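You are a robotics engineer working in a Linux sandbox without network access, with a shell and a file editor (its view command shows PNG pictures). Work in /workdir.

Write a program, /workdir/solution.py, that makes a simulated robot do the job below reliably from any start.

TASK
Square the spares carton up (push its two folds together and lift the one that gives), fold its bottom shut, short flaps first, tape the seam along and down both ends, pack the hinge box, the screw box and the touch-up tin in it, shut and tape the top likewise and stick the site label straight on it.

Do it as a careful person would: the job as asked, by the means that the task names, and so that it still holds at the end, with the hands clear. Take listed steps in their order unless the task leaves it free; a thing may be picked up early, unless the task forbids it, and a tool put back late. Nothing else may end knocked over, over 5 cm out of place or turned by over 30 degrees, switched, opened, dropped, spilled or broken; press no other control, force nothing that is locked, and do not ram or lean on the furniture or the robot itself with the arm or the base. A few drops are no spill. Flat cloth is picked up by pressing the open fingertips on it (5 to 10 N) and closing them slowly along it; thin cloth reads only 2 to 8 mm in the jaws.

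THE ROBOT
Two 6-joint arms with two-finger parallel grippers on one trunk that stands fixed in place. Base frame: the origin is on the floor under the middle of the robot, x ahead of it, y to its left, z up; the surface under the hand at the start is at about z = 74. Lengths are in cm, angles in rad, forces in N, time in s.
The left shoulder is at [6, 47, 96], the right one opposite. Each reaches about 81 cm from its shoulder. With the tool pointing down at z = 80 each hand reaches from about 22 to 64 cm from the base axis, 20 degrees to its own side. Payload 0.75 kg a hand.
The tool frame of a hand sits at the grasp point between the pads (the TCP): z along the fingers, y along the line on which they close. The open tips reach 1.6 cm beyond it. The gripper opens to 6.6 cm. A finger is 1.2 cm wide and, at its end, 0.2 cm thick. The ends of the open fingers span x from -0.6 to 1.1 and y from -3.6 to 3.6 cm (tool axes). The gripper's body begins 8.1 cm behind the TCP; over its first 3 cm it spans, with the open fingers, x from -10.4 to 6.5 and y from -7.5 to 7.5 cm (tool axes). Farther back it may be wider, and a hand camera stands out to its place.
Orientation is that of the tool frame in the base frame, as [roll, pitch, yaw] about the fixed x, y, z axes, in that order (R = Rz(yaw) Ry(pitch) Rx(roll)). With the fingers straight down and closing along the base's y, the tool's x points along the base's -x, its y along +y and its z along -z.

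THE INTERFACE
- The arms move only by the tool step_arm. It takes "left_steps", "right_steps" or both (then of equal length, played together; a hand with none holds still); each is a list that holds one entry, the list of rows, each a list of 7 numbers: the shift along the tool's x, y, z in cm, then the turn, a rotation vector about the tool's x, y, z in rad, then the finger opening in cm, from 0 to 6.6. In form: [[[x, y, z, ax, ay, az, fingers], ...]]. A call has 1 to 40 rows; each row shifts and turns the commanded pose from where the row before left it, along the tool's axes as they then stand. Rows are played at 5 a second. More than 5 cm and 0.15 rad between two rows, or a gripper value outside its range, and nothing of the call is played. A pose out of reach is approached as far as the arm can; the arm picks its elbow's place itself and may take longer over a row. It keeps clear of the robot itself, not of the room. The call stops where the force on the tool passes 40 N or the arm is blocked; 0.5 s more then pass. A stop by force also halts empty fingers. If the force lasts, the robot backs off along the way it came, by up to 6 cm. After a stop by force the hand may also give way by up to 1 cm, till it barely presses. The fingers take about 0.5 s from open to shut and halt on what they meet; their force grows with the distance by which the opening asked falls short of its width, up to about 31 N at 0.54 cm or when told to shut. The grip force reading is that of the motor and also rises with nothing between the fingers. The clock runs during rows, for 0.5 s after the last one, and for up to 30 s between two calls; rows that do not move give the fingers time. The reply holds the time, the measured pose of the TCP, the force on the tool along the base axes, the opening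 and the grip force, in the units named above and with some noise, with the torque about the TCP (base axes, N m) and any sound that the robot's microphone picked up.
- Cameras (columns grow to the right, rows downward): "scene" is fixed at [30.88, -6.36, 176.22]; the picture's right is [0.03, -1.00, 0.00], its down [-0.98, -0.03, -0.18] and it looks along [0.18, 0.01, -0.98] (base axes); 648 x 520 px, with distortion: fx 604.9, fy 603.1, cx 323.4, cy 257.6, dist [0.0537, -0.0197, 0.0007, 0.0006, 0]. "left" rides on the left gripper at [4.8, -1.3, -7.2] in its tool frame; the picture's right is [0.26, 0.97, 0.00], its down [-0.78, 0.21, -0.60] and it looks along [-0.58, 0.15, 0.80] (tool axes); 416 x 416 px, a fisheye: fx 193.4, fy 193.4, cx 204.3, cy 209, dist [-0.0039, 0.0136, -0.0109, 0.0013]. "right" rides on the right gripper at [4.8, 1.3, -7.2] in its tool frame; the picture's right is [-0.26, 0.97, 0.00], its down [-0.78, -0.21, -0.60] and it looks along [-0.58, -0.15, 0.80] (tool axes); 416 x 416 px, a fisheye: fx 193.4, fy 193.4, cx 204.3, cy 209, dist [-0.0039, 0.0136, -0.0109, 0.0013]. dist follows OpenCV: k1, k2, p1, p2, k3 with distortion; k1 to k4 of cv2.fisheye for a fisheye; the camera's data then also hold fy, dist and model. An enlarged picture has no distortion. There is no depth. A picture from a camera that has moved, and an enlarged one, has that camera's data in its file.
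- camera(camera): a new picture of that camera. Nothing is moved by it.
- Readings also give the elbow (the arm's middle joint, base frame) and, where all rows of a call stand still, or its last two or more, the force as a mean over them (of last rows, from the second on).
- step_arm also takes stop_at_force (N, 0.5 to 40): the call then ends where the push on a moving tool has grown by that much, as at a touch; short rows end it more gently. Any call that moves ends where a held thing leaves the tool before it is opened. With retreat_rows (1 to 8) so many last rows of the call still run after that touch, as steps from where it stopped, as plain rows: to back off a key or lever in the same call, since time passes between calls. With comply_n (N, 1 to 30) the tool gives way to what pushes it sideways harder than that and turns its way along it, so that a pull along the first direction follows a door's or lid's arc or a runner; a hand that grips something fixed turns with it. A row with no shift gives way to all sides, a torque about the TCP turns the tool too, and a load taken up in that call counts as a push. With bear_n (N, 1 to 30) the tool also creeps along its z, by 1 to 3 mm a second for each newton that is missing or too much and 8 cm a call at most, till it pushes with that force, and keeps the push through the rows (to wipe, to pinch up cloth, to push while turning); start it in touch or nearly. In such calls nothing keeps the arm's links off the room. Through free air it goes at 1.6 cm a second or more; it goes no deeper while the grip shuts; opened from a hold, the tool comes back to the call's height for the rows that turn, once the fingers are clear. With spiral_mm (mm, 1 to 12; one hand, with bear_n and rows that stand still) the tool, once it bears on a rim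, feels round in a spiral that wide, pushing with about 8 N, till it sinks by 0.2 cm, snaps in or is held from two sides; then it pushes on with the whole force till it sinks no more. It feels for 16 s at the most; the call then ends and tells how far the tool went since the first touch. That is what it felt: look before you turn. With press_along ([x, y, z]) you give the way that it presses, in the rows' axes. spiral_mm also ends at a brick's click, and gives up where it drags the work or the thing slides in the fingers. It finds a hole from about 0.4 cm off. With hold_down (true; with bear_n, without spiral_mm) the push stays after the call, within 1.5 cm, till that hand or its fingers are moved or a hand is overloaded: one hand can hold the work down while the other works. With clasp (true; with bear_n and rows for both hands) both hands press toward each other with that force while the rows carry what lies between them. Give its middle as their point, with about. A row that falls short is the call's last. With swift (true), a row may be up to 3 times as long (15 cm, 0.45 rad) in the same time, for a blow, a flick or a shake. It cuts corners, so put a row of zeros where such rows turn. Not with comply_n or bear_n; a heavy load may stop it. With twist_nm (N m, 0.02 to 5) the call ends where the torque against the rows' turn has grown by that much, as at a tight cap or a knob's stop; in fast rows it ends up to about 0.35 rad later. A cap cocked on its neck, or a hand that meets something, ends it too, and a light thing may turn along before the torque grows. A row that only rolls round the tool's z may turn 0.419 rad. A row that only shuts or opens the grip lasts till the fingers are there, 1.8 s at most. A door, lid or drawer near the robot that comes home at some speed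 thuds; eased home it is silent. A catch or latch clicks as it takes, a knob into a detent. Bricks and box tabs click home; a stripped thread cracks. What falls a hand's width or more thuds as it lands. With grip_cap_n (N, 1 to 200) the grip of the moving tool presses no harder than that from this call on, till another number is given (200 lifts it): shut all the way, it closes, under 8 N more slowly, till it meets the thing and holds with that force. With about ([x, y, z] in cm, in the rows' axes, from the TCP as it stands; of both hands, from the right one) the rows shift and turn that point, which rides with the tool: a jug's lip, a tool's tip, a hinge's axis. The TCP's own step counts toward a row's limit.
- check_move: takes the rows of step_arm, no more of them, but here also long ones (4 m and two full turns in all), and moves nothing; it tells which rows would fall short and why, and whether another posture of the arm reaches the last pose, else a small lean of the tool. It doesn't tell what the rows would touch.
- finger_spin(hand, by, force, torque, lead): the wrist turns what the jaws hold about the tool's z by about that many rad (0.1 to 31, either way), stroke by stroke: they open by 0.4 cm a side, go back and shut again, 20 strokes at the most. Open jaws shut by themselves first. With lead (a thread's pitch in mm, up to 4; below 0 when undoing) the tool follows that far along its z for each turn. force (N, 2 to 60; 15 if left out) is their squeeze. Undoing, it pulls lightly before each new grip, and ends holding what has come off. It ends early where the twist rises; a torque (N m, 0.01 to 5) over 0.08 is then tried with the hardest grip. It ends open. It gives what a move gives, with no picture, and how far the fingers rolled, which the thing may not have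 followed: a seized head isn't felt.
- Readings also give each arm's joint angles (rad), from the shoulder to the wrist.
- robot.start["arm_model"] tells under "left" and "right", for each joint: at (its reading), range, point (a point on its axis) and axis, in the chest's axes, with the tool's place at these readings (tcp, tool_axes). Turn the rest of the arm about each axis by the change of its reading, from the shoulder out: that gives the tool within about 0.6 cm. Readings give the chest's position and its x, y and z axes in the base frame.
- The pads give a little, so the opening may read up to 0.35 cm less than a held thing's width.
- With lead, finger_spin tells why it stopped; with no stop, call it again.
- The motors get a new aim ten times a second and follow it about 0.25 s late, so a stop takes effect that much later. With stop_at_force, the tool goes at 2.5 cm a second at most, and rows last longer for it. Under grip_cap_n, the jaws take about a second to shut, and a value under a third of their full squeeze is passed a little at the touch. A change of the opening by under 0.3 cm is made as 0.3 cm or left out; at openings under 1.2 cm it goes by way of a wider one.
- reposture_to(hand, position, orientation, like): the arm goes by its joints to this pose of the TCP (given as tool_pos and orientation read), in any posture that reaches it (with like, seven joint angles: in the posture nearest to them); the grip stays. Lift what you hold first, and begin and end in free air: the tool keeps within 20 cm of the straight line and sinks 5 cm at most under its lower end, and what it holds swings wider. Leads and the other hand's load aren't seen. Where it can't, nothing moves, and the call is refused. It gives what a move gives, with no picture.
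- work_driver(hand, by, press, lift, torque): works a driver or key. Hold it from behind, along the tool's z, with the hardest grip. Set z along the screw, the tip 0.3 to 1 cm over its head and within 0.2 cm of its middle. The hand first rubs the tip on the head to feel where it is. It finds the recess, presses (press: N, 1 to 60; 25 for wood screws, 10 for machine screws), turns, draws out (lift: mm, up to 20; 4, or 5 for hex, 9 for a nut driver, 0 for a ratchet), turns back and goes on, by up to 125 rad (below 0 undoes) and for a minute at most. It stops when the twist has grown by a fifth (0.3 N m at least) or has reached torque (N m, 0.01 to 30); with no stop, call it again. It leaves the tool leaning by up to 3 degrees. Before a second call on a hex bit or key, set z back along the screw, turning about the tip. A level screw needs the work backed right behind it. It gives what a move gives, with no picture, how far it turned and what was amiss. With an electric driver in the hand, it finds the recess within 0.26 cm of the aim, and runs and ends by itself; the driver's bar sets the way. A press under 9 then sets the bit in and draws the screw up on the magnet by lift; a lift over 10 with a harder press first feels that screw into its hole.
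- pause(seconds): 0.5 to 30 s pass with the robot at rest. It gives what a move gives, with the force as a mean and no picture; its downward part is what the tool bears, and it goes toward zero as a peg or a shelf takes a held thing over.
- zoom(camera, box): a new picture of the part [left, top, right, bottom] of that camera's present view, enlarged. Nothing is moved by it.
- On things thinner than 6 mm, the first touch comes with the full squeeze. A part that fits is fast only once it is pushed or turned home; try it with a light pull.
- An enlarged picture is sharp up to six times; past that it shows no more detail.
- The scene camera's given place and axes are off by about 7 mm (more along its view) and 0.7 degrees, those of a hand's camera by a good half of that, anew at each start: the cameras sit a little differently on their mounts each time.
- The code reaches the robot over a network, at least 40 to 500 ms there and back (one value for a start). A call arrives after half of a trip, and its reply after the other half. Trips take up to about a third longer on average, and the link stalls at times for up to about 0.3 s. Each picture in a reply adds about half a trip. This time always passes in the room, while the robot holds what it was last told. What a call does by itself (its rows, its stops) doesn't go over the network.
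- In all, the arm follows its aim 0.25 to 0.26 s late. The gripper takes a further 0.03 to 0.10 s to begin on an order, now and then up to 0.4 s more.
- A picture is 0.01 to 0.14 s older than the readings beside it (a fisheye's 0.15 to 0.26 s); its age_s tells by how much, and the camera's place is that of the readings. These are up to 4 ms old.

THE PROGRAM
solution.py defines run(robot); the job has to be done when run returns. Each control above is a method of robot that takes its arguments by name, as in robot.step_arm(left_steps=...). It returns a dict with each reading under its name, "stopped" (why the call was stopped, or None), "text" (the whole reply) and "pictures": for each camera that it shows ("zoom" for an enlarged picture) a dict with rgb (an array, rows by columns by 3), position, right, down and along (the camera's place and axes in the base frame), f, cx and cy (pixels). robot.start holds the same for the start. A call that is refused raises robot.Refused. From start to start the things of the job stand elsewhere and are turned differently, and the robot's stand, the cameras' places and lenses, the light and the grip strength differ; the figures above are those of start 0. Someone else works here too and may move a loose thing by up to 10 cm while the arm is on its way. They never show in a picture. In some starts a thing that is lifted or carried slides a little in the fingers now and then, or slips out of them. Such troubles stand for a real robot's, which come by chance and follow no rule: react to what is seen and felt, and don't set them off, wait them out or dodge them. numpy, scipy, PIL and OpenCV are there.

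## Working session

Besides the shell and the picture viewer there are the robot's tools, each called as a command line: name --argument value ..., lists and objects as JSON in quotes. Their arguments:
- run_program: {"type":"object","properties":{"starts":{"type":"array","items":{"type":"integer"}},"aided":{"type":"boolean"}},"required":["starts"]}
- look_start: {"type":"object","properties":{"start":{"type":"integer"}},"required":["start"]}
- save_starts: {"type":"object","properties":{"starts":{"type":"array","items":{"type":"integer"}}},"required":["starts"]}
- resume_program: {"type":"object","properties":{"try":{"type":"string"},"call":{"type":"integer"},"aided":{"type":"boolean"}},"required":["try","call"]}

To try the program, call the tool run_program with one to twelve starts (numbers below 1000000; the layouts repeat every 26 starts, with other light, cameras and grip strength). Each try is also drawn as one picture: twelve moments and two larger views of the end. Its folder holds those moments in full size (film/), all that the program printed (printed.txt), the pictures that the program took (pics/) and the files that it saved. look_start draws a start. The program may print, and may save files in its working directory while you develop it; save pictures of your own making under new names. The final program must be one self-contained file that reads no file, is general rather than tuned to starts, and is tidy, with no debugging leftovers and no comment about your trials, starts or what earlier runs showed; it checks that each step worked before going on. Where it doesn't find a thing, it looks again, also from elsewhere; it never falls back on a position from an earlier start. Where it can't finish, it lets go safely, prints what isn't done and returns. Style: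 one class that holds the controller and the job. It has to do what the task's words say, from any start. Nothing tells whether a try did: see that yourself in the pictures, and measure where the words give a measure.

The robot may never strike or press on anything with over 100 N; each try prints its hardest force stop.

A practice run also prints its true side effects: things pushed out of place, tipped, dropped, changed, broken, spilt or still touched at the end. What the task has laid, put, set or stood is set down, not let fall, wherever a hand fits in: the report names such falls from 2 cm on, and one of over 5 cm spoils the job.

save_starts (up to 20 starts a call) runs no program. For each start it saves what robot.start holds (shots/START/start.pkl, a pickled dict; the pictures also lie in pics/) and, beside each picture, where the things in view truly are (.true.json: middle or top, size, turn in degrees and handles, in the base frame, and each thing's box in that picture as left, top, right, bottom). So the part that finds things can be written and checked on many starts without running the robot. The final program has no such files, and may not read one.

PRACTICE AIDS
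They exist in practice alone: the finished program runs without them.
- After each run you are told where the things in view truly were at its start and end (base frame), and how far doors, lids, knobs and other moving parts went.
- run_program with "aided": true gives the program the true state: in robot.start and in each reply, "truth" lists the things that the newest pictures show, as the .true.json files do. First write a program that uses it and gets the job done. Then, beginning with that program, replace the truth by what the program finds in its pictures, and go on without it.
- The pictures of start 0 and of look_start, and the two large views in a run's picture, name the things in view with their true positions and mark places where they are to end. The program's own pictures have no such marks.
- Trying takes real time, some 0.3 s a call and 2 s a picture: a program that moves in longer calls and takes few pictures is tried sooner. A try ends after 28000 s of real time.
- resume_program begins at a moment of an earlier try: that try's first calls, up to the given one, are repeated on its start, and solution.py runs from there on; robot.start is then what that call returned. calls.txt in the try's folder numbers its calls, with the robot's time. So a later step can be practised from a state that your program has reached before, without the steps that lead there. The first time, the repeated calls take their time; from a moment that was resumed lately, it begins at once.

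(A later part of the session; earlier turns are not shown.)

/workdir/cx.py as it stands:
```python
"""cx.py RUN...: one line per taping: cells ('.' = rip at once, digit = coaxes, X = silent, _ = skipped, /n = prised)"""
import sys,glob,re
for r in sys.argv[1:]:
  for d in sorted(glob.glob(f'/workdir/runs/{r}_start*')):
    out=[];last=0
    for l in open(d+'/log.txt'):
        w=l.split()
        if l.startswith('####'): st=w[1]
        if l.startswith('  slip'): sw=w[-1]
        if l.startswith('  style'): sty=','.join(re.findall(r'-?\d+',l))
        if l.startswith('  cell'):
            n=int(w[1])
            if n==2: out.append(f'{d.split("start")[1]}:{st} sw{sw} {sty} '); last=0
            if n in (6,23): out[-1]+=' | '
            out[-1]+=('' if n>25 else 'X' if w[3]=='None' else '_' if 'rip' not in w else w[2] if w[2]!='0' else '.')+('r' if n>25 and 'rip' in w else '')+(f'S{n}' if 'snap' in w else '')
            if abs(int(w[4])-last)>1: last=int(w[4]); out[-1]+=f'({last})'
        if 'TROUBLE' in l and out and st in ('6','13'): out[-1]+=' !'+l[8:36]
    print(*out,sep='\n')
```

```bash
cd /workdir; ls; python3 pk.py 115 && echo ok
```

```text
bl.py
c.sh
cl.py
cx.py
dev
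dm.py
last.sh
layouts.pkl
lv.py
mont.py
pics
pk.py
pm.py
runs
shots
sn.py
solution.py
src
src_097
src_099
src_104
src_110
src_115
start0
sum.sh
sv.py
tl.sh
tp.py
tt.sh
wd.py
ok
```

View /tmp/a.png

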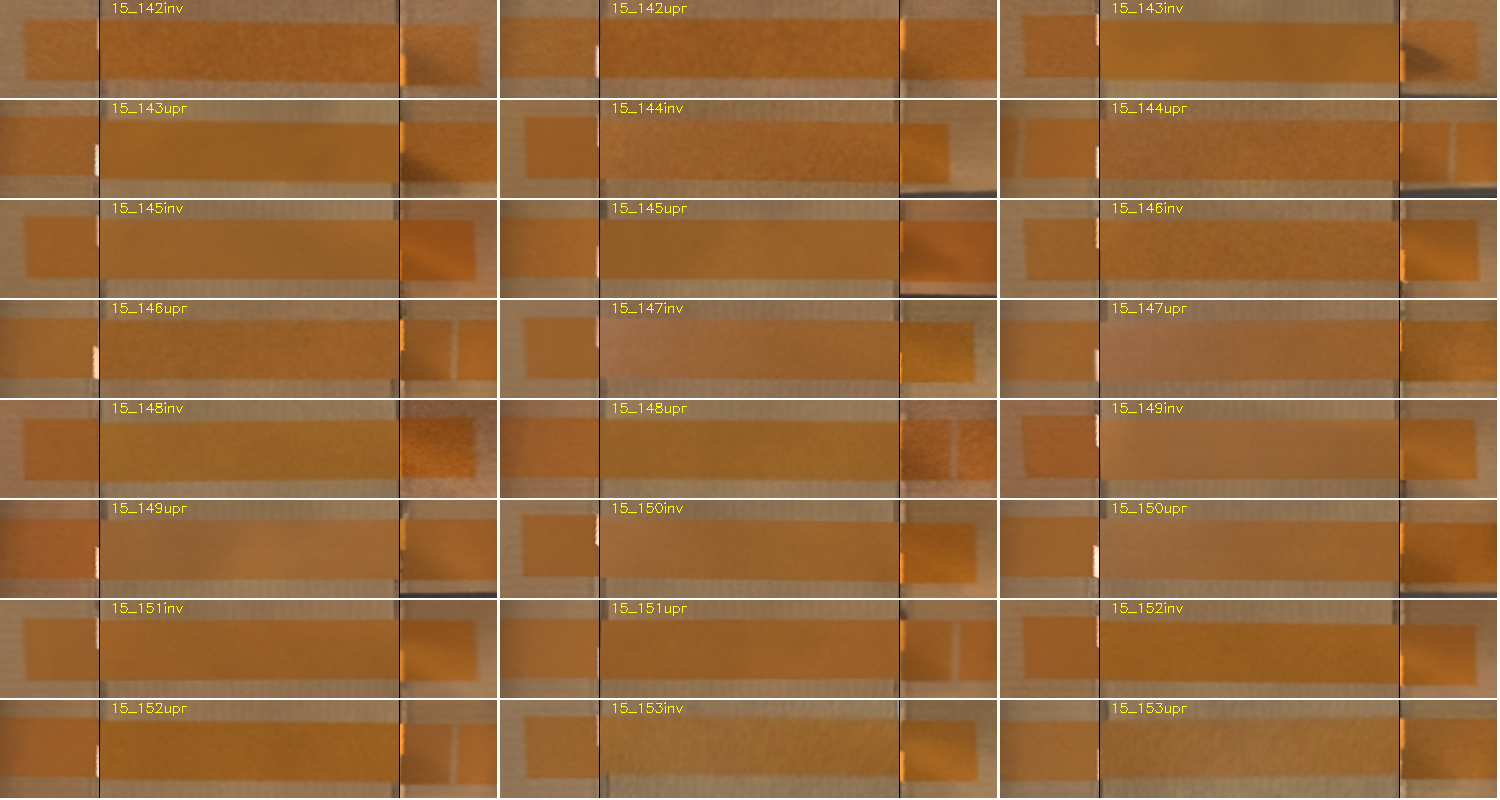

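```bash
cd /workdir; cat pk.py; python3 cx.py 115
```

```text
"""pk.py RUN_START,... : the tape unrolled (far end, top, near end) from the peek pictures -> /tmp/a.png"""
import sys,glob,pickle,numpy as np,cv2
sys.path.insert(0,'/workdir')
import solution as S
from solution import *
rows=[]
for key in sys.argv[1].split(','):
  for d in sorted(glob.glob(f'/workdir/runs/{key.replace("_","_start")}'+('' if '_' in key else '_start*'))):
    D=[(f,pickle.load(open(f,'rb'))) for f in sorted(glob.glob(d+'/dump/*.pkl'))]
    for i,(f,x) in enumerate(D):
        if x['where'].startswith('peek') and x['src']=='left':
            st='upright' if 'upright' in x['spots'] else 'inverted'; K=placed(x['spots'][st],RIM[st]); parts=[]
            top=[y for _,y in D[:i] if y['src']=='scene'][-1]; far=D[i+1][1] if i+1<len(D) and D[i+1][1]['where'].startswith('peek') else x
            for y,pts in ((far,lambda s,a:np.stack([0*s-12.2,a,s],-1)),(top,lambda s,a:np.stack([s,a,0*s],-1)),(x,lambda s,a:np.stack([0*s+12.2,a,-8-s],-1))):
                b=S.Packer.__new__(S.Packer); b.now,b.errors,b.grey=y['now'],y['errors'],y['grey']; b.jaw={h:3 for h in HANDS}; b.load={h:NO_LOAD for h in HANDS}
                v=b.view(y['src'],y['pic']); s=np.arange(-12,12,.08) if y is top else np.arange(-8,0,.08)
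                ss,aa=np.meshgrid(s,np.arange(-4,4,.08)); uv=project(y['pic'],b.eye(v),app(K,pts(ss,aa))).astype(np.float32)
                im=cv2.remap(np.asarray(y['pic']['rgb'],np.uint8),uv[...,0],uv[...,1],cv2.INTER_LINEAR).astype(float); im*=150/np.median(im[...,0]+1); im[:,-1]=0; parts.append(np.clip(im,0,255).astype(np.uint8))
            im=np.ascontiguousarray(np.hstack(parts)); cv2.putText(im,d[-11:].replace('start','')+st[:3],(110,12),0,.45,(255,255,0),1); im[-2:]=255; im[:,-3:]=255; rows.append(im)
while len(rows)%3: rows.append(0*rows[0])
cv2.imwrite('/tmp/a.png',np.vstack([np.hstack(rows[i:i+3]) for i in range(0,len(rows),3)])[...,::-1])
142:6 sw1.2 0,6,165,4 ... | ...........1 | ...S27
142:13 sw0.9 0,27,160,0 ... | ............ | ..(4).rS26S27
143:6 sw3.0 0,6,165,0 .... | X....111...1 | ...S27
143:13 sw1.8 0,27,160,0 .... | X........... | ...(2)S26
144:6 sw3.0 0,6,165,0 ... | ......1...11. | ..X(9)S27(7)
144:13 sw3.3 0,27,160,0 .2(7). | .(0)1.......... | .(10)__S27(7)
145:6 sw1.7 0,6,165,0 ... | ......3..1.. | ...S27
145:13 sw1.9 0,27,155,0 ... | ............ | ...S26
146:6 sw1.1 0,6,165,0 ... | .......3...1 | ...S27(3)
146:13 sw3.1 0,27,160,4 .2(9). | .(0)12X.34X6... | .(6)__S27
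147:6 sw0.2 0,6,165,0 ... | ............ | ...S27
147:13 sw1.2 0,27,165,0 ... | ............ | ..(3).S26
148:6 sw11.4 0,6,165,0 ... | .1.....1.1.. | ..1S27(2)
148:13 sw10.4 0,27,165,4 ... | ............ | .(3)_(5)_S27(2)
149:6 sw1.9 0,6,165,0 ... | ......3....1 | ..1S27
149:13 sw1.6 0,27,155,0 ..1 | ............ | ...(2)S27
150:6 sw4.6 0,6,165,0 ... | .....3..11.1 | ..1S27(3)
150:13 sw3.8 0,27,165,4 .1S3(7). | .(0)........... | .(7)..S25S27
151:6 sw2.1 0,6,165,0 ... | .....1...... | ...S27(3)
151:13 sw1.8 0,27,165,4 .2(9). | .(0)..1.32X6... | .(6)__S27
152:6 sw5.1 0,6,165,0 ... | ............ | ...S27(4)
152:13 sw6.0 0,27,165,4 .1(10). | 1(0)1.......... | .(12)_(10)_S27(7)
153:6 sw2.2 0,6,165,4 ... | ............ | ...S27
153:13 sw6.8 0,27,165,4 ... | ............ | ...(2)S26
```

```bash
cd /workdir/src; wc -l *.py; cat 60_job.py
```

```text
   241 10_geom.py
   117 20_shapes.py
   516 25_scripts.py
   180 30_vision.py
   240 40_motion.py
    95 45_planning.py
   136 50_seeing.py
   155 55_finding.py
   524 60_job.py
     4 90_run.py
   235 dev_overlay.py
    40 dry.py
     7 ed.py
    20 ev.py
    44 fake.py
    17 gv.py
     6 mk.py
    34 pl.py
    42 vz.py
    52 x_collect.py
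    20 x_crease.py
    35 x_cut.py
    17 x_flip.py
    20 x_job.py
    16 x_label.py
    49 x_lever.py
    32 x_tape.py
  2894 total

    # ------------------------------------------------------------ making room

    def plan(self):
        """Chooses where on this bench each part of the work is done."""
        def shutting(state, spot):
            rim, later = placed(spot, RIM[state]), placed(spot + DRIFT[state], RIM[state])
            return [*tucking(rim), *closing(later), *taping(state, spot + DRIFT[state], gun_grip(), near=NEAR[state]),
                    dict(rests=footprint(spot), passes=hull(placed(spot), 18, 0)), *(labelling(later, label_grip()) if state == 'upright' else ())]

        def starting(state, spot):
            return creasing(state, np.r_[spot[:3], 90]) + carrying(state, spot, at['shut', state])

        def filling(spot):
            return packing('hinge box', spot)[:3] + packing('screw box', spot)[:3]
        at, feeder = self.stations, self.spots['label'][:2]
        for name, script, usual in (
                (('shut', 'inverted'), lambda spot: shutting('inverted', spot), (38, -11, 148)),
                (('shut', 'upright'), lambda spot: shutting('upright', spot), (40.5, -11.5, 146)),
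                ('square', lambda v: squaring(v[:3], v[3]), (44.5, np.clip(self.spots['flat'][1], -14, -6), 0, 1)),
                (('crease', 'inverted'), lambda v: standing_up(np.r_[at['square'][:3], 76], v[3:], v[:3])[4:] + starting('inverted', v),
                 (*np.clip(feeder - (16, 18), (36, -5), (39, -2)), 90, *np.clip(feeder - (21, 22), (33, -12), (38, -2)), 1)),
                ('flip', lambda spot: sliding(at['shut', 'inverted'], spot) + flipping(spot, spot), (40, -10, 175)),
                (('crease', 'upright'), lambda spot: carrying('upright', at['flip'], spot) + filling(spot) + starting('upright', spot), (40, -2, 90))):
            at[name] = self.arrange(script, usual)
            self.reserve(script(at[name]))
        self.planned['packing'] = block(placed(at['crease', 'upright']), [27, 20, 40])

    def reserve(self, script):
        """Adds what a script sweeps near the table to the zone that is kept free of the goods."""
        balls = np.vstack([self.zone, *self.trace(script)[2]])
        self.zone = balls[balls[:, 2] - balls[:, 3] < TABLE + 7]

    def serves(self, spot, station, script, slack):
        """Whether a script that is planned for a station can be played at this spot with no more than this loss of room."""
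        here, there = (self.margins(script(place), FIXED) for place in (spot, station))
        return change(spot, station) < 1 or abs(spot[2] - station[2]) < 8 and np.all(here > np.minimum(there, 1.8) - slack)

    def make_room(self, script=()):
        """Sets aside the goods that lie in the way of the work, this script included, or where the carton would keep the hand from them."""
        def in_the_way(name):
            return gap(self.zone, self.obstacles[name]) < 1.5 or self.best_hold(name, True, ('plate', 'label', 'packing'))[1] < 0.3
        self.reserve(script)
        for _ in range(6):
            crowding = list(filter(in_the_way, GOODS))
            if not crowding:
                return
            name = max(crowding, key=lambda name: min(1, self.best_hold(name, False)[1]))
            self.park(name, self.pick(name, False))
        raise RuntimeError('the goods are still in the way')

    def free_spot(self, name, hold):
        """A free spot, not far off, for the thing in the left hand."""
        def worth(spot):
            outline = app(placed(spot), ring)
            balls = np.column_stack([outline, np.zeros(len(outline))])
            room = min(outline[:, 0].min() - self.edges[0], self.edges[1] - outline[:, 1].max(),
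                       gap(self.zone, bulk(name, spot)) - 1.5, gap(balls, self.planned['packing']) - 8,
                       *(gap(balls, self.obstacles[other]) - 2 for other in ('label', 'carton', *GOODS) if other in self.obstacles))
            return min(room, 2.5) - 0.02 * norm((spot - self.spots[name])[:2])
        ring = np.array(list(itertools.product((-0.5, 0, 0.5), (-0.5, 0.5), [0.5]))) * GOODS[name]
        spots = [np.array(spot) for spot in itertools.product(np.arange(self.edges[0] + 4, 62, 2), np.arange(self.edges[1] - 4.5, 12, -2), (0, 90))]
        options = [(spot + [0, 0, turn],) for spot in sorted(spots, key=worth, reverse=True)[:15] for turn in (0, 180)]
        return self.choose(lambda spot: parking(name, spot, hold), options, self.obstacles.keys() - {'table'})[0][0]

    def best_hold(self, name, to_pack, names=None):
        """The hold on one of the goods and the way to lift it that keep clear of all else, and the room that they leave."""
        spot, length = self.spots[name], GOODS[name][0]
        away = -2.5 * Rz(self.spots['label'][2])[:, 0]
        turns = sorted(range(0, 360, 30) if name == 'tin' else (0, 180), key=lambda turn: abs(wrap(spot[2] + turn + 20)))
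        alongs = [0] if name == 'tin' else np.array((0.7, 0.4, 1) if to_pack else (0, 1, -1)) * 0.35 * (length - 5)
        styles = itertools.product((0, 16, -16), (0 * away, away), alongs, [PITCH] if to_pack else [0, 19, 35], turns)
        options = [(goods_hold(name, along, turn, pitch), draw, tilt) for tilt, draw, along, pitch, turn in styles]
        return self.choose(functools.partial(taking, name, spot), options, names or self.obstacles.keys() - {'table', name})

    def pick(self, name, to_pack):
        """Takes one of the goods with the left hand; gives the hand's pose in the thing's frame."""
        def script():
            if not chosen or change(chosen['spot'], self.spots[name]) >= 1.5:
                chosen.update(spot=self.spots[name], style=self.best_hold(name, to_pack)[0])
            return taking(name, self.spots[name], *chosen['style'])
        chosen = {}
        steps = self.approach(name, script, 'left')
        self.play(steps, 1, 4)
        self.check_width(name)
        hold = chosen['style'][0] @ inv(self.aim('left')) @ self.tool('left')
        del self.obstacles[name]
        self.in_hand, self.load['left'] = (name, hold), goods_load(name, hold)
        self.play(steps[4:])
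        return hold

    def check_width(self, name):
        if abs(self.width('left') - GOODS[name][1] - 0.05) > 0.6:
            raise RuntimeError(f'the {name} is not in the jaws')

    def put(self, name, script):
        try:
            self.play(script, 0, 3)
            self.check_width(name)
            if (self.tool('left') - self.aim('left'))[2, 3] > 1.3:
                raise RuntimeError(f'the {name} did not come down to its place')
        except RuntimeError:
            if self.tool('left')[2, 3] < script[0]['left'][2, 3] - 2:
                self.move(left=script[0]['left'], speed=8)
            raise
        self.leave(*self.in_hand)
        self.play(script, 3)

    def leave(self, name, hold):
        """Notes that the thing which the left hand carried now lies under that hand."""
        T, self.in_hand = self.tool('left') @ inv(hold), None
        self.note(name, np.r_[T[:2, 3], math.degrees(math.atan2(T[1, 0], T[0, 0]))])

    def park(self, name, hold):
        self.put(name, parking(name, self.free_spot(name, hold), hold))
        self.find(name, [self.look('left')], 5)

    # ------------------------------------------------------------ making up the carton

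    def bring_flat(self):
        """Brings the flat carton to where both hands can square it."""
        def direct(spot):
            return self.best(functools.partial(dragging, spot, station), DRAGS, FIXED)

        def by_way_of(step):
            via = self.spots['flat'] + step
            return dragging(self.spots['flat'], via, {'right': (0, -9, 1.3)}) + direct(via)

        def script():
            spot, steps = self.spots['flat'], direct(self.spots['flat'])
            if self.margins(steps, ('label', 'gun')).min() > -1.5 or change(spot, station) < 4:
                return steps
            return self.best(by_way_of, [(6 * Rz(heading)[0],) for heading in range(0, 360, 45)], FIXED)[:4]
        station, aside = self.stations['square'][:3], self.stations['square'][3]
        for slack in np.linspace(0.7, 1.6, 7):
            if self.serves(self.locate('flat'), station, lambda spot: squaring(spot, aside), slack):
                return
            self.make_room(script())
            self.play(self.approach('flat', script))
            self.note('flat', station)
            self.withdraw()
        raise RuntimeError('the flat carton does not follow the hands')

    def lever(self):
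        """Pushes the folds together and lifts the right one. Pushed too low, it does not give; too high, the pad slips over it."""
        def span():
            return norm(app(self.tool('left'), [0.6, 0, 1.6]) - app(self.tool('right'), BLADE))
        height = 1.0
        for _ in range(8):
            self.bring_flat()
            self.make_room(squaring(self.spots['flat'], self.stations['square'][3]))
            self.play(self.approach('flat', lambda: squeezing(self.spots['flat'], height)))
            spot, shut = self.spots['flat'], span()
            if shut > 39.5:
                self.play(levering(spot))
                if 37.8 < span() < shut - 0.9:
                    return np.r_[spot, 35]
                self.play(lowering(spot), 0, 1)
            height += 0.11 if span() > 39.5 else -0.14
            self.play(lowering(spot), 1)
            self.withdraw()
        raise RuntimeError('the flat carton does not give')

    def square_up(self):
        def script():
            steps = propping(self.spots['lying'])
            if self.margins(steps, FIXED).min() < -0.8:
                raise RuntimeError('there is no room for the hands by the half open carton')
            return steps
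        if self.state == 'lying' and self.spots['lying'][3] < 12:
            self.note('flat', self.spots['lying'][:3])
        if self.state == 'flat':
            spot = self.lever()
        elif self.spots['lying'][3] > 55:
            return
        else:
            self.play(self.approach('lying', script))
            spot = self.spots['lying']
        aside = self.choose(squaring, [(spot[:3], aside) for aside in range(13)], FIXED)[0][1]
        if self.transform(raising(spot, aside), 'lying', np.r_[beside(spot, aside)[:3], 75])[3] < 55:
            raise RuntimeError('the carton did not stay open')

    def transform(self, script, state, spot):
        """Plays a script that is to leave the carton in another state at this spot, and finds it there."""
        self.spots[state], self.possible = spot, (self.state, state)
        self.play(script)
        self.note(state, spot)
        self.withdraw()
        if self.identify() != state:
            raise RuntimeError(f'the carton is still {self.state}')
        return self.spots[state]

    def review(self, state, spot):
        """Takes the hands away and finds the carton, which should now be in this state at this spot."""
        self.note(state, spot)
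        self.withdraw()
        return self.locate(state)

    def inspect(self, along, across):
        """Finds the shut carton with the right hand's camera aimed at this point of its lid."""
        self.travel('right', self.above('right', app(placed(self.spots[self.state], RIM[self.state]), [along, across, 0])), 6.6)
        return self.locate(self.state)

    def stand_up(self):
        def script():
            return standing_up(self.spots['lying'], turn, station)
        home, station = self.stations['square'][:3], self.stations['crease', 'inverted']
        if self.state == 'lying':
            for slack in (0.5, 0.8, 1.1):
                if abs(self.spots['lying'][1] - home[1]) < 1.5 or self.serves(self.spots['lying'], home, gripping, slack):
                    break
                self.play(self.approach('lying', lambda: shoving(self.spots['lying'], home)))
                self.review('lying', np.r_[home, self.spots['lying'][3]])
            turn = self.arrange(lambda turn: standing_up(self.spots['lying'], turn, station)[4:], station[3:])
            self.transform(self.approach('lying', script), 'inverted', np.r_[station[:3], 90, 0, 0, 0, 0])

    def carry(self, purpose, splay=0):
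        """Brings the open carton to its station for this purpose."""
        def script():
            return self.best(functools.partial(carrying, state, self.spots[state], station, splay), zip((35, 45, 55)))
        state, station = self.state, self.stations[purpose, self.state]
        for tolerance in (1, 1.3, 2):
            if change(self.spots[state], station) < tolerance:
                return
            self.play(self.approach(state, script))
            self.review(state, np.r_[station[:3], self.spots[state][3:]])
        raise RuntimeError('the carton does not stay where it is put')

    def fold_shorts(self):
        state = self.state
        self.carry('crease')
        self.play(self.approach(state, lambda: creasing(state, self.spots[state])))
        spot = self.review(state, np.r_[self.spots[state][:4], [RESTING[state]] * 2, self.spots[state][6:]])
        points = [app(flap(placed(spot, RIM[state]), i, RESTING[state]), [along, 0, 4]) for i in (0, 1) for along in (-3, 0, 3)]
        self.confirm('lit card', points, 'the short flaps did not stay down')

    def fold_longs(self):
        """Folds the long flaps over the short ones; the left hand goes on holding them."""
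        state = self.state
        if self.spots[state][7] < 20:
            self.carry('shut')
            self.play(self.approach(state, lambda: tucking(placed(self.spots[state], RIM[state]))))
            if self.locate(state, np.r_[self.spots[state][:4], 82, 82, 0, 30])[7] < 20:
                raise RuntimeError('the first long flap did not go over the short ones')
        spot = self.spots[state]
        self.note(state, np.r_[spot[:6], 25, 40])
        self.play(self.best(closing, itertools.product([placed(spot, RIM[state])], (45, 37, 30), (15, 0, 25))))
        self.note(state, np.r_[spot[:3], [90] * 5])
        self.find_seam()

    def find_seam(self):
        state = self.state
        rim = placed(self.inspect(-6, 2), RIM[state])
        for side in (-1, 1):
            self.confirm('lit card', app(rim, [(x, side * y, 0) for x in (-2, 0) for y in (1, 2)]), 'the long flaps are not shut')
        plain, across, turn = max(self.seam(view, rim) for view in self.latest if view['camera'] != 'left')
        if plain > 2:
            self.note(state, self.spots[state] + np.r_[across * rim[:2, 1], turn, [0] * 5])

    def turn_over(self):
        def script(spot):
            return flipping(spot, station)

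        def across(spot):
            return self.best(sliding, itertools.product([spot], [station], (0, -12, 12), (32, 42, 22)))

        def along(spot):
            return drawing('inverted', spot, station)
        station = self.stations['flip']
        if self.state == 'inverted':
            for slack, shifting in ((0.8, across), (0.9, along), (1, across), (1.2, along)):
                if self.serves(self.spots['inverted'], station, script, slack):
                    break
                self.play(self.approach('inverted', lambda: shifting(self.spots['inverted'])))
                self.review('inverted', np.r_[station, [90] * 5])
            self.make_room(script(self.spots['inverted']))
            self.transform(self.approach('inverted', lambda: script(self.spots['inverted'])), 'upright', np.r_[station, 90, 0, 0, 0, 0])
        self.carry('crease', splay=18)  # a long flap that leans in would lock the short ones

    def pack(self, name):
        if np.any(np.abs(app(inv(placed(self.spots['upright'])), placed(self.spots[name])[:3, 3])) > (11, 7.5, 1)):
            self.carry('crease')
            hold = self.pick(name, True)
            self.put(name, self.approach('upright', lambda: packing(name, self.spots['upright'], hold[2, 3])))
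        del self.obstacles[name]

    # ------------------------------------------------------------ tape and label

    def take_gun(self):
        steps = self.approach('gun', lambda: self.best(fetching, itertools.product([self.spots['gun']], TWISTS, ROLLS), NEAR_GUN), 'right')
        self.play(steps, 1, 4)
        if not 1.6 < self.width('right') < 2.6:
            raise RuntimeError('the gun is not in the jaws')
        del self.obstacles['gun']
        self.stations.setdefault(('gun', self.state), self.spots['gun'])
        self.grip_on_gun = gun_grip()
        self.play(steps, 4)

    def check_grip(self):
        """Sees how the gun now sits in the right hand."""
        views = [self.look('right'), self.look('scene')]
        T = gun_grip() @ inv(self.tool('right'))
        views[0]['arms'], views[1]['arms'] = np.zeros((0, 4)), carried(T, views[1]['arms'][:-len(GUN_BALLS) - 8])
        for view in views:
            view.update(mount=T @ self.eye(view), camera='known')
        spots, shares = max((self.fit(views, {'slip': (0, 0, swing)}, (1.2, 0.7, 0.4, 0.2, 0.15)) for swing in (-12, -3, 6, 16, 28, 40)),
                            key=lambda result: result[1]['slip'] - 0.006 * abs(result[0]['slip'][2]))
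        if shares['slip'] < 0.3 or not 1.6 < self.width('right') < 2.6:
            raise RuntimeError('the gun has slipped')
        self.grip_on_gun = inv(slipped(spots['slip'])) @ gun_grip()
        self.load['right'] = gun_load(self.grip_on_gun)

    def gun_home(self):
        """Where the gun was last found, turned as it lay at first."""
        return np.r_[self.stations['gun', self.state][:2], self.stations['gun', 'inverted'][2]]

    def lay_gun_down(self):
        options = [(self.gun_home() + [0, 0, turn], self.grip_on_gun, roll) for turn in TWISTS for roll in (*ROLLS, 0)]
        option = self.choose(returning, options, NEAR_GUN)[0]
        self.play(returning(*option))
        self.note('gun', option[0])

    def tape_script(self):
        """The script for taping, in the style that suits this bench and the way in which the gun now sits in the hand."""
        self.check_grip()
        if self.grip_on_gun[2, 2] > -cos(20):
            raise RuntimeError('the gun has swung too far in the jaws')
        script = functools.partial(taping, self.state, self.spots[self.state], self.grip_on_gun)
        for name, values in TAPING.items():
            (value,), _ = self.choose(lambda value: script(**{name: value}), zip(values), ('plate', 'label', 'leaflet'))
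            script = functools.partial(script, **{name: value})
        return script

    def prised(self):
        """How far the gun is turned between the jaws, to judge by their width."""
        return 48 * max(0, self.width('right') - 2.2)

    def lay_tape(self, script, number, aside):
        """Plays a step of the taping, and again harder and to each side till the tape is heard to take; gives how far aside that was."""
        rips, step = self.heard.count('rip'), script(prised=self.prised(), aside=aside)[number]
        self.play([step])
        if 'rolls' not in step or self.heard.count('rip') > rips:
            return aside
        if step['rolls'][2] < 0 and 'rolls' in script()[number - 1] and self.prised() > 5:  # the roller has run ahead
            return aside
        for gain, more in ((1.25, 0), (1.25, 1.1), (1.25, -1.1), (1.5, 0), (1.5, 1.6), (1.5, -1.6)):
            steps = script(prised=self.prised(), aside=aside + more)
            self.play(retracing(steps[number - 1], steps[number], gain if self.prised() < 5 else 1))
            if self.heard.count('rip') > rips:
                return aside + more
        return None

    def tape(self):
        """Tapes the carton. One silent stretch may have been laid along with the one before it, but not two."""
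        self.move(push={'left': -26 * Z})
        self.take_gun()
        self.play(self.tape_script()(), 0, 1)
        script, aside, silent, self.heard = self.tape_script(), 0, True, []
        for number, step in list(enumerate(script()))[1:]:
            taken = self.lay_tape(script, number, aside)
            if taken is None and silent:
                raise RuntimeError('the tape does not take')
            if 'rolls' in step:
                aside, silent = (aside, True) if taken is None else (taken, False)
        if 'snap' not in self.heard:
            raise RuntimeError('the tape was not cut')

    def shut(self):
        self.fold_longs()
        self.attempt(self.tape, self.find_seam, ['right'])

    def lay_gun_aside(self):
        if self.load['right']['weight']:
            self.check_grip()
            self.lay_gun_down()
        self.withdraw()
        if not (self.taped(self.locate(self.state)) or self.taped(self.inspect(0, 0))):
            raise RuntimeError('the tape is not on the seam')

    def put_gun_back(self):
        """Sets the gun right if it has not come to lie in its place."""
        if change(self.locate('gun'), self.gun_home()) > 4:
            self.take_gun()
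            self.check_grip()
            self.lay_gun_down()
        self.withdraw()

    def taped(self, spot):
        """Whether one of the latest views shows a browner band along the seam of the carton at this spot."""
        points = app(placed(spot, RIM[self.state]), grid(np.arange(-11, 12), (-1.2, 1.2, -5, 5), 0))
        for view in self.latest:
            maps, weights = self.overhead([view], points, ['rosy'])
            contrast = (maps['rosy'] @ (0.5, 0.5, -0.5, -0.5))[weights[0].min(axis=1) > 1]
            if len(contrast) > 7 and np.median(contrast) > 0.022:
                return True
        return False

    def clear_feeder(self):
        """Chooses how to take the label, and draws the carton aside if it is in the way of that."""
        def sequel(turn, step):
            return drawing('upright', start, start + step) * bool(step.any()) + labelling(placed(start + step, RIM['upright']), label_grip(turn))

        def roomy(turn, step):
            return gap(swept[turn], bulk('upright', start + step)) > min(3, 1 + norm(step))
        peels = {turn: peeling(self.spots['label'], label_grip(turn)) for turn in (-15, -30, -45)}
        rooms = {turn: min(0.8, self.margins(script, ['plate']).min()) for turn, script in peels.items()}
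        swept = {turn: np.vstack(self.trace(peels[turn])[2]) for turn in peels if rooms[turn] == max(rooms.values())}
        steps = np.pad(list(itertools.product(range(-8, 9, 2), range(-26, 1, 2))), ((0, 0), (0, 6)))
        options = sorted(itertools.product(swept, steps), key=lambda option: norm(option[1]) - 0.6 * option[0])
        for _ in range(4):
            start = self.spots['upright']
            (turn, step), _ = self.choose(sequel, (option for option in options if roomy(*option)), FIXED)
            if not step.any():
                return label_grip(turn)
            self.play(self.approach('upright', lambda: drawing('upright', self.spots['upright'], start + step)))
            self.review('upright', start + step)
        raise RuntimeError('the carton is still in front of the feeder')

    def peel_label(self):
        self.load['left'] = NO_LOAD
        self.grip_on_label = self.clear_feeder()
        steps = self.approach('label', lambda: peeling(self.spots['label'], self.grip_on_label))
        self.play(steps, 0, 4)
        if self.width('left') > 0.35:
            raise RuntimeError('the jaws have caught the feeder')
        self.play(steps, 4)

    def lay_label(self):
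        """Hangs the label over the lid, sets it straight and lays it down."""
        def script():
            return labelling(placed(self.spots['upright'], RIM['upright']), self.grip_on_label)
        self.inspect(-4, -5)
        self.play(self.approach('upright', script), 0, 2)
        for _ in range(4):
            error = self.label_error('hanging label', LABEL_START, self.looks('upright'))
            if change(error, (0, 0, 0)) < 0.5:
                break
            self.grip_on_label = inv(placed(0.65 * error, 0)) @ self.grip_on_label
            self.play(script(), 0, 2)
        self.play(script(), 2)

    def stick_label(self):
        if self.grip_on_label is None or self.seek('label', self.spots['label'], [self.look('scene')])[0] > 0.55:
            self.peel_label()
        if self.load['left'] is LABEL_LOAD:
            self.lay_label()
        self.withdraw('left')
        self.play(smoothing(placed(self.spots['upright'], RIM['upright'])))
        self.inspect(-4, -3)
        if change(self.label_error('stuck label', LABEL_START + 1.6 * X, self.latest), (0, 0, 0)) > 2:
            print('The label is on the carton, but not straight.')
        self.withdraw()

    def label_error(self, name, place, views):
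        """How far the label's near edge is off this place on the lid, and how far it is turned against the seam."""
        carton = self.spots['upright']
        frame = placed(carton) @ pose(place)
        spots, shares = max((self.fit(views, {name: np.r_[frame[:2, 3], carton[2] + turn]}, (2, 1.2, 0.7, 0.4, 0.3)) for turn in (180, 165, 195, 150, 210)),
                            key=lambda result: result[1][name])
        if shares[name] < 0.3:
            raise RuntimeError('the label is not over the carton')
        return np.r_[app(inv(frame), [*spots[name][:2], 0])[:2], wrap(spots[name][2] - carton[2] - 180)]

    # ------------------------------------------------------------ the whole job

    def let_go(self, hands):
        """Frees the hands from the work; what they carry is put down first."""
        self.relax(*hands)
        loaded = [hand for hand in hands if self.load[hand]['weight'] and self.width(hand) > 1.2]
        empty = [hand for hand in hands if hand not in loaded and self.load[hand] is not LABEL_LOAD]
        self.load.update(dict.fromkeys(empty, NO_LOAD))
        dropped = self.in_hand if 'left' in empty else None
        if dropped:
            self.leave(*dropped)
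        self.move(jaws={hand: np.clip(self.width(hand) + 1, 3, 6.6) if hand in empty else self.jaw[hand] for hand in hands}, wait=2)
        for hand in hands:
            with contextlib.suppress(RuntimeError):
                self.move(**{hand: shifted(back(self.aim(hand), 3), 3 * Z)}, speed=8)
            if hand == 'left' and hand in loaded:
                self.park(*self.in_hand)
            elif hand in loaded:
                with contextlib.suppress(RuntimeError):
                    self.check_grip()
                self.lay_gun_down()
            self.withdraw(hand)
        if dropped:
            self.find(dropped[0], [self.look('scene')])
        if self.stations and 'gun' not in self.obstacles:
            self.find('gun', self.looks('gun'), 24)

    def attempt(self, step, check, hands=HANDS, tries=5):
        """Does a step; after a mishap it frees these hands, checks how things stand and starts the step anew."""
        for number in range(tries):
            try:
                if number:
                    self.let_go(hands)
                if number and self.stations:
                    check()
                return step()
            except RuntimeError as mishap:
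                if number == tries - 1:
                    raise
                self.report(mishap)

    def report(self, mishap):
        print(f'Trying again, as {mishap}.')

    def work(self):
        steps = [('look the bench over', self.survey), ('plan the work', self.plan), ('make room', self.make_room),
                 ('square the carton up', self.square_up), ('stand it bottom up', self.stand_up),
                 ('fold the short bottom flaps', self.fold_shorts), ('shut and tape the bottom', self.shut),
                 ('lay the gun aside', self.lay_gun_aside), ('turn the carton over', self.turn_over),
                 *((f'pack the {name}', functools.partial(self.pack, name)) for name in GOODS),
                 ('fold the short top flaps', self.fold_shorts), ('shut and tape the top', self.shut), ('lay the gun aside', self.lay_gun_aside),
                 ('stick the label on', self.stick_label), ('put the gun back', self.put_gun_back)]
        for number, (_, step) in enumerate(steps):
            try:
                self.attempt(step, self.identify)
            except Exception as mishap:
                print(f'Stopping, as {mishap}. Not done: {", ".join(what for what, _ in steps[number:])}.')
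                with contextlib.suppress(RuntimeError):
                    self.let_go(HANDS)
                return
        print('The carton is packed, taped and labelled.')
```

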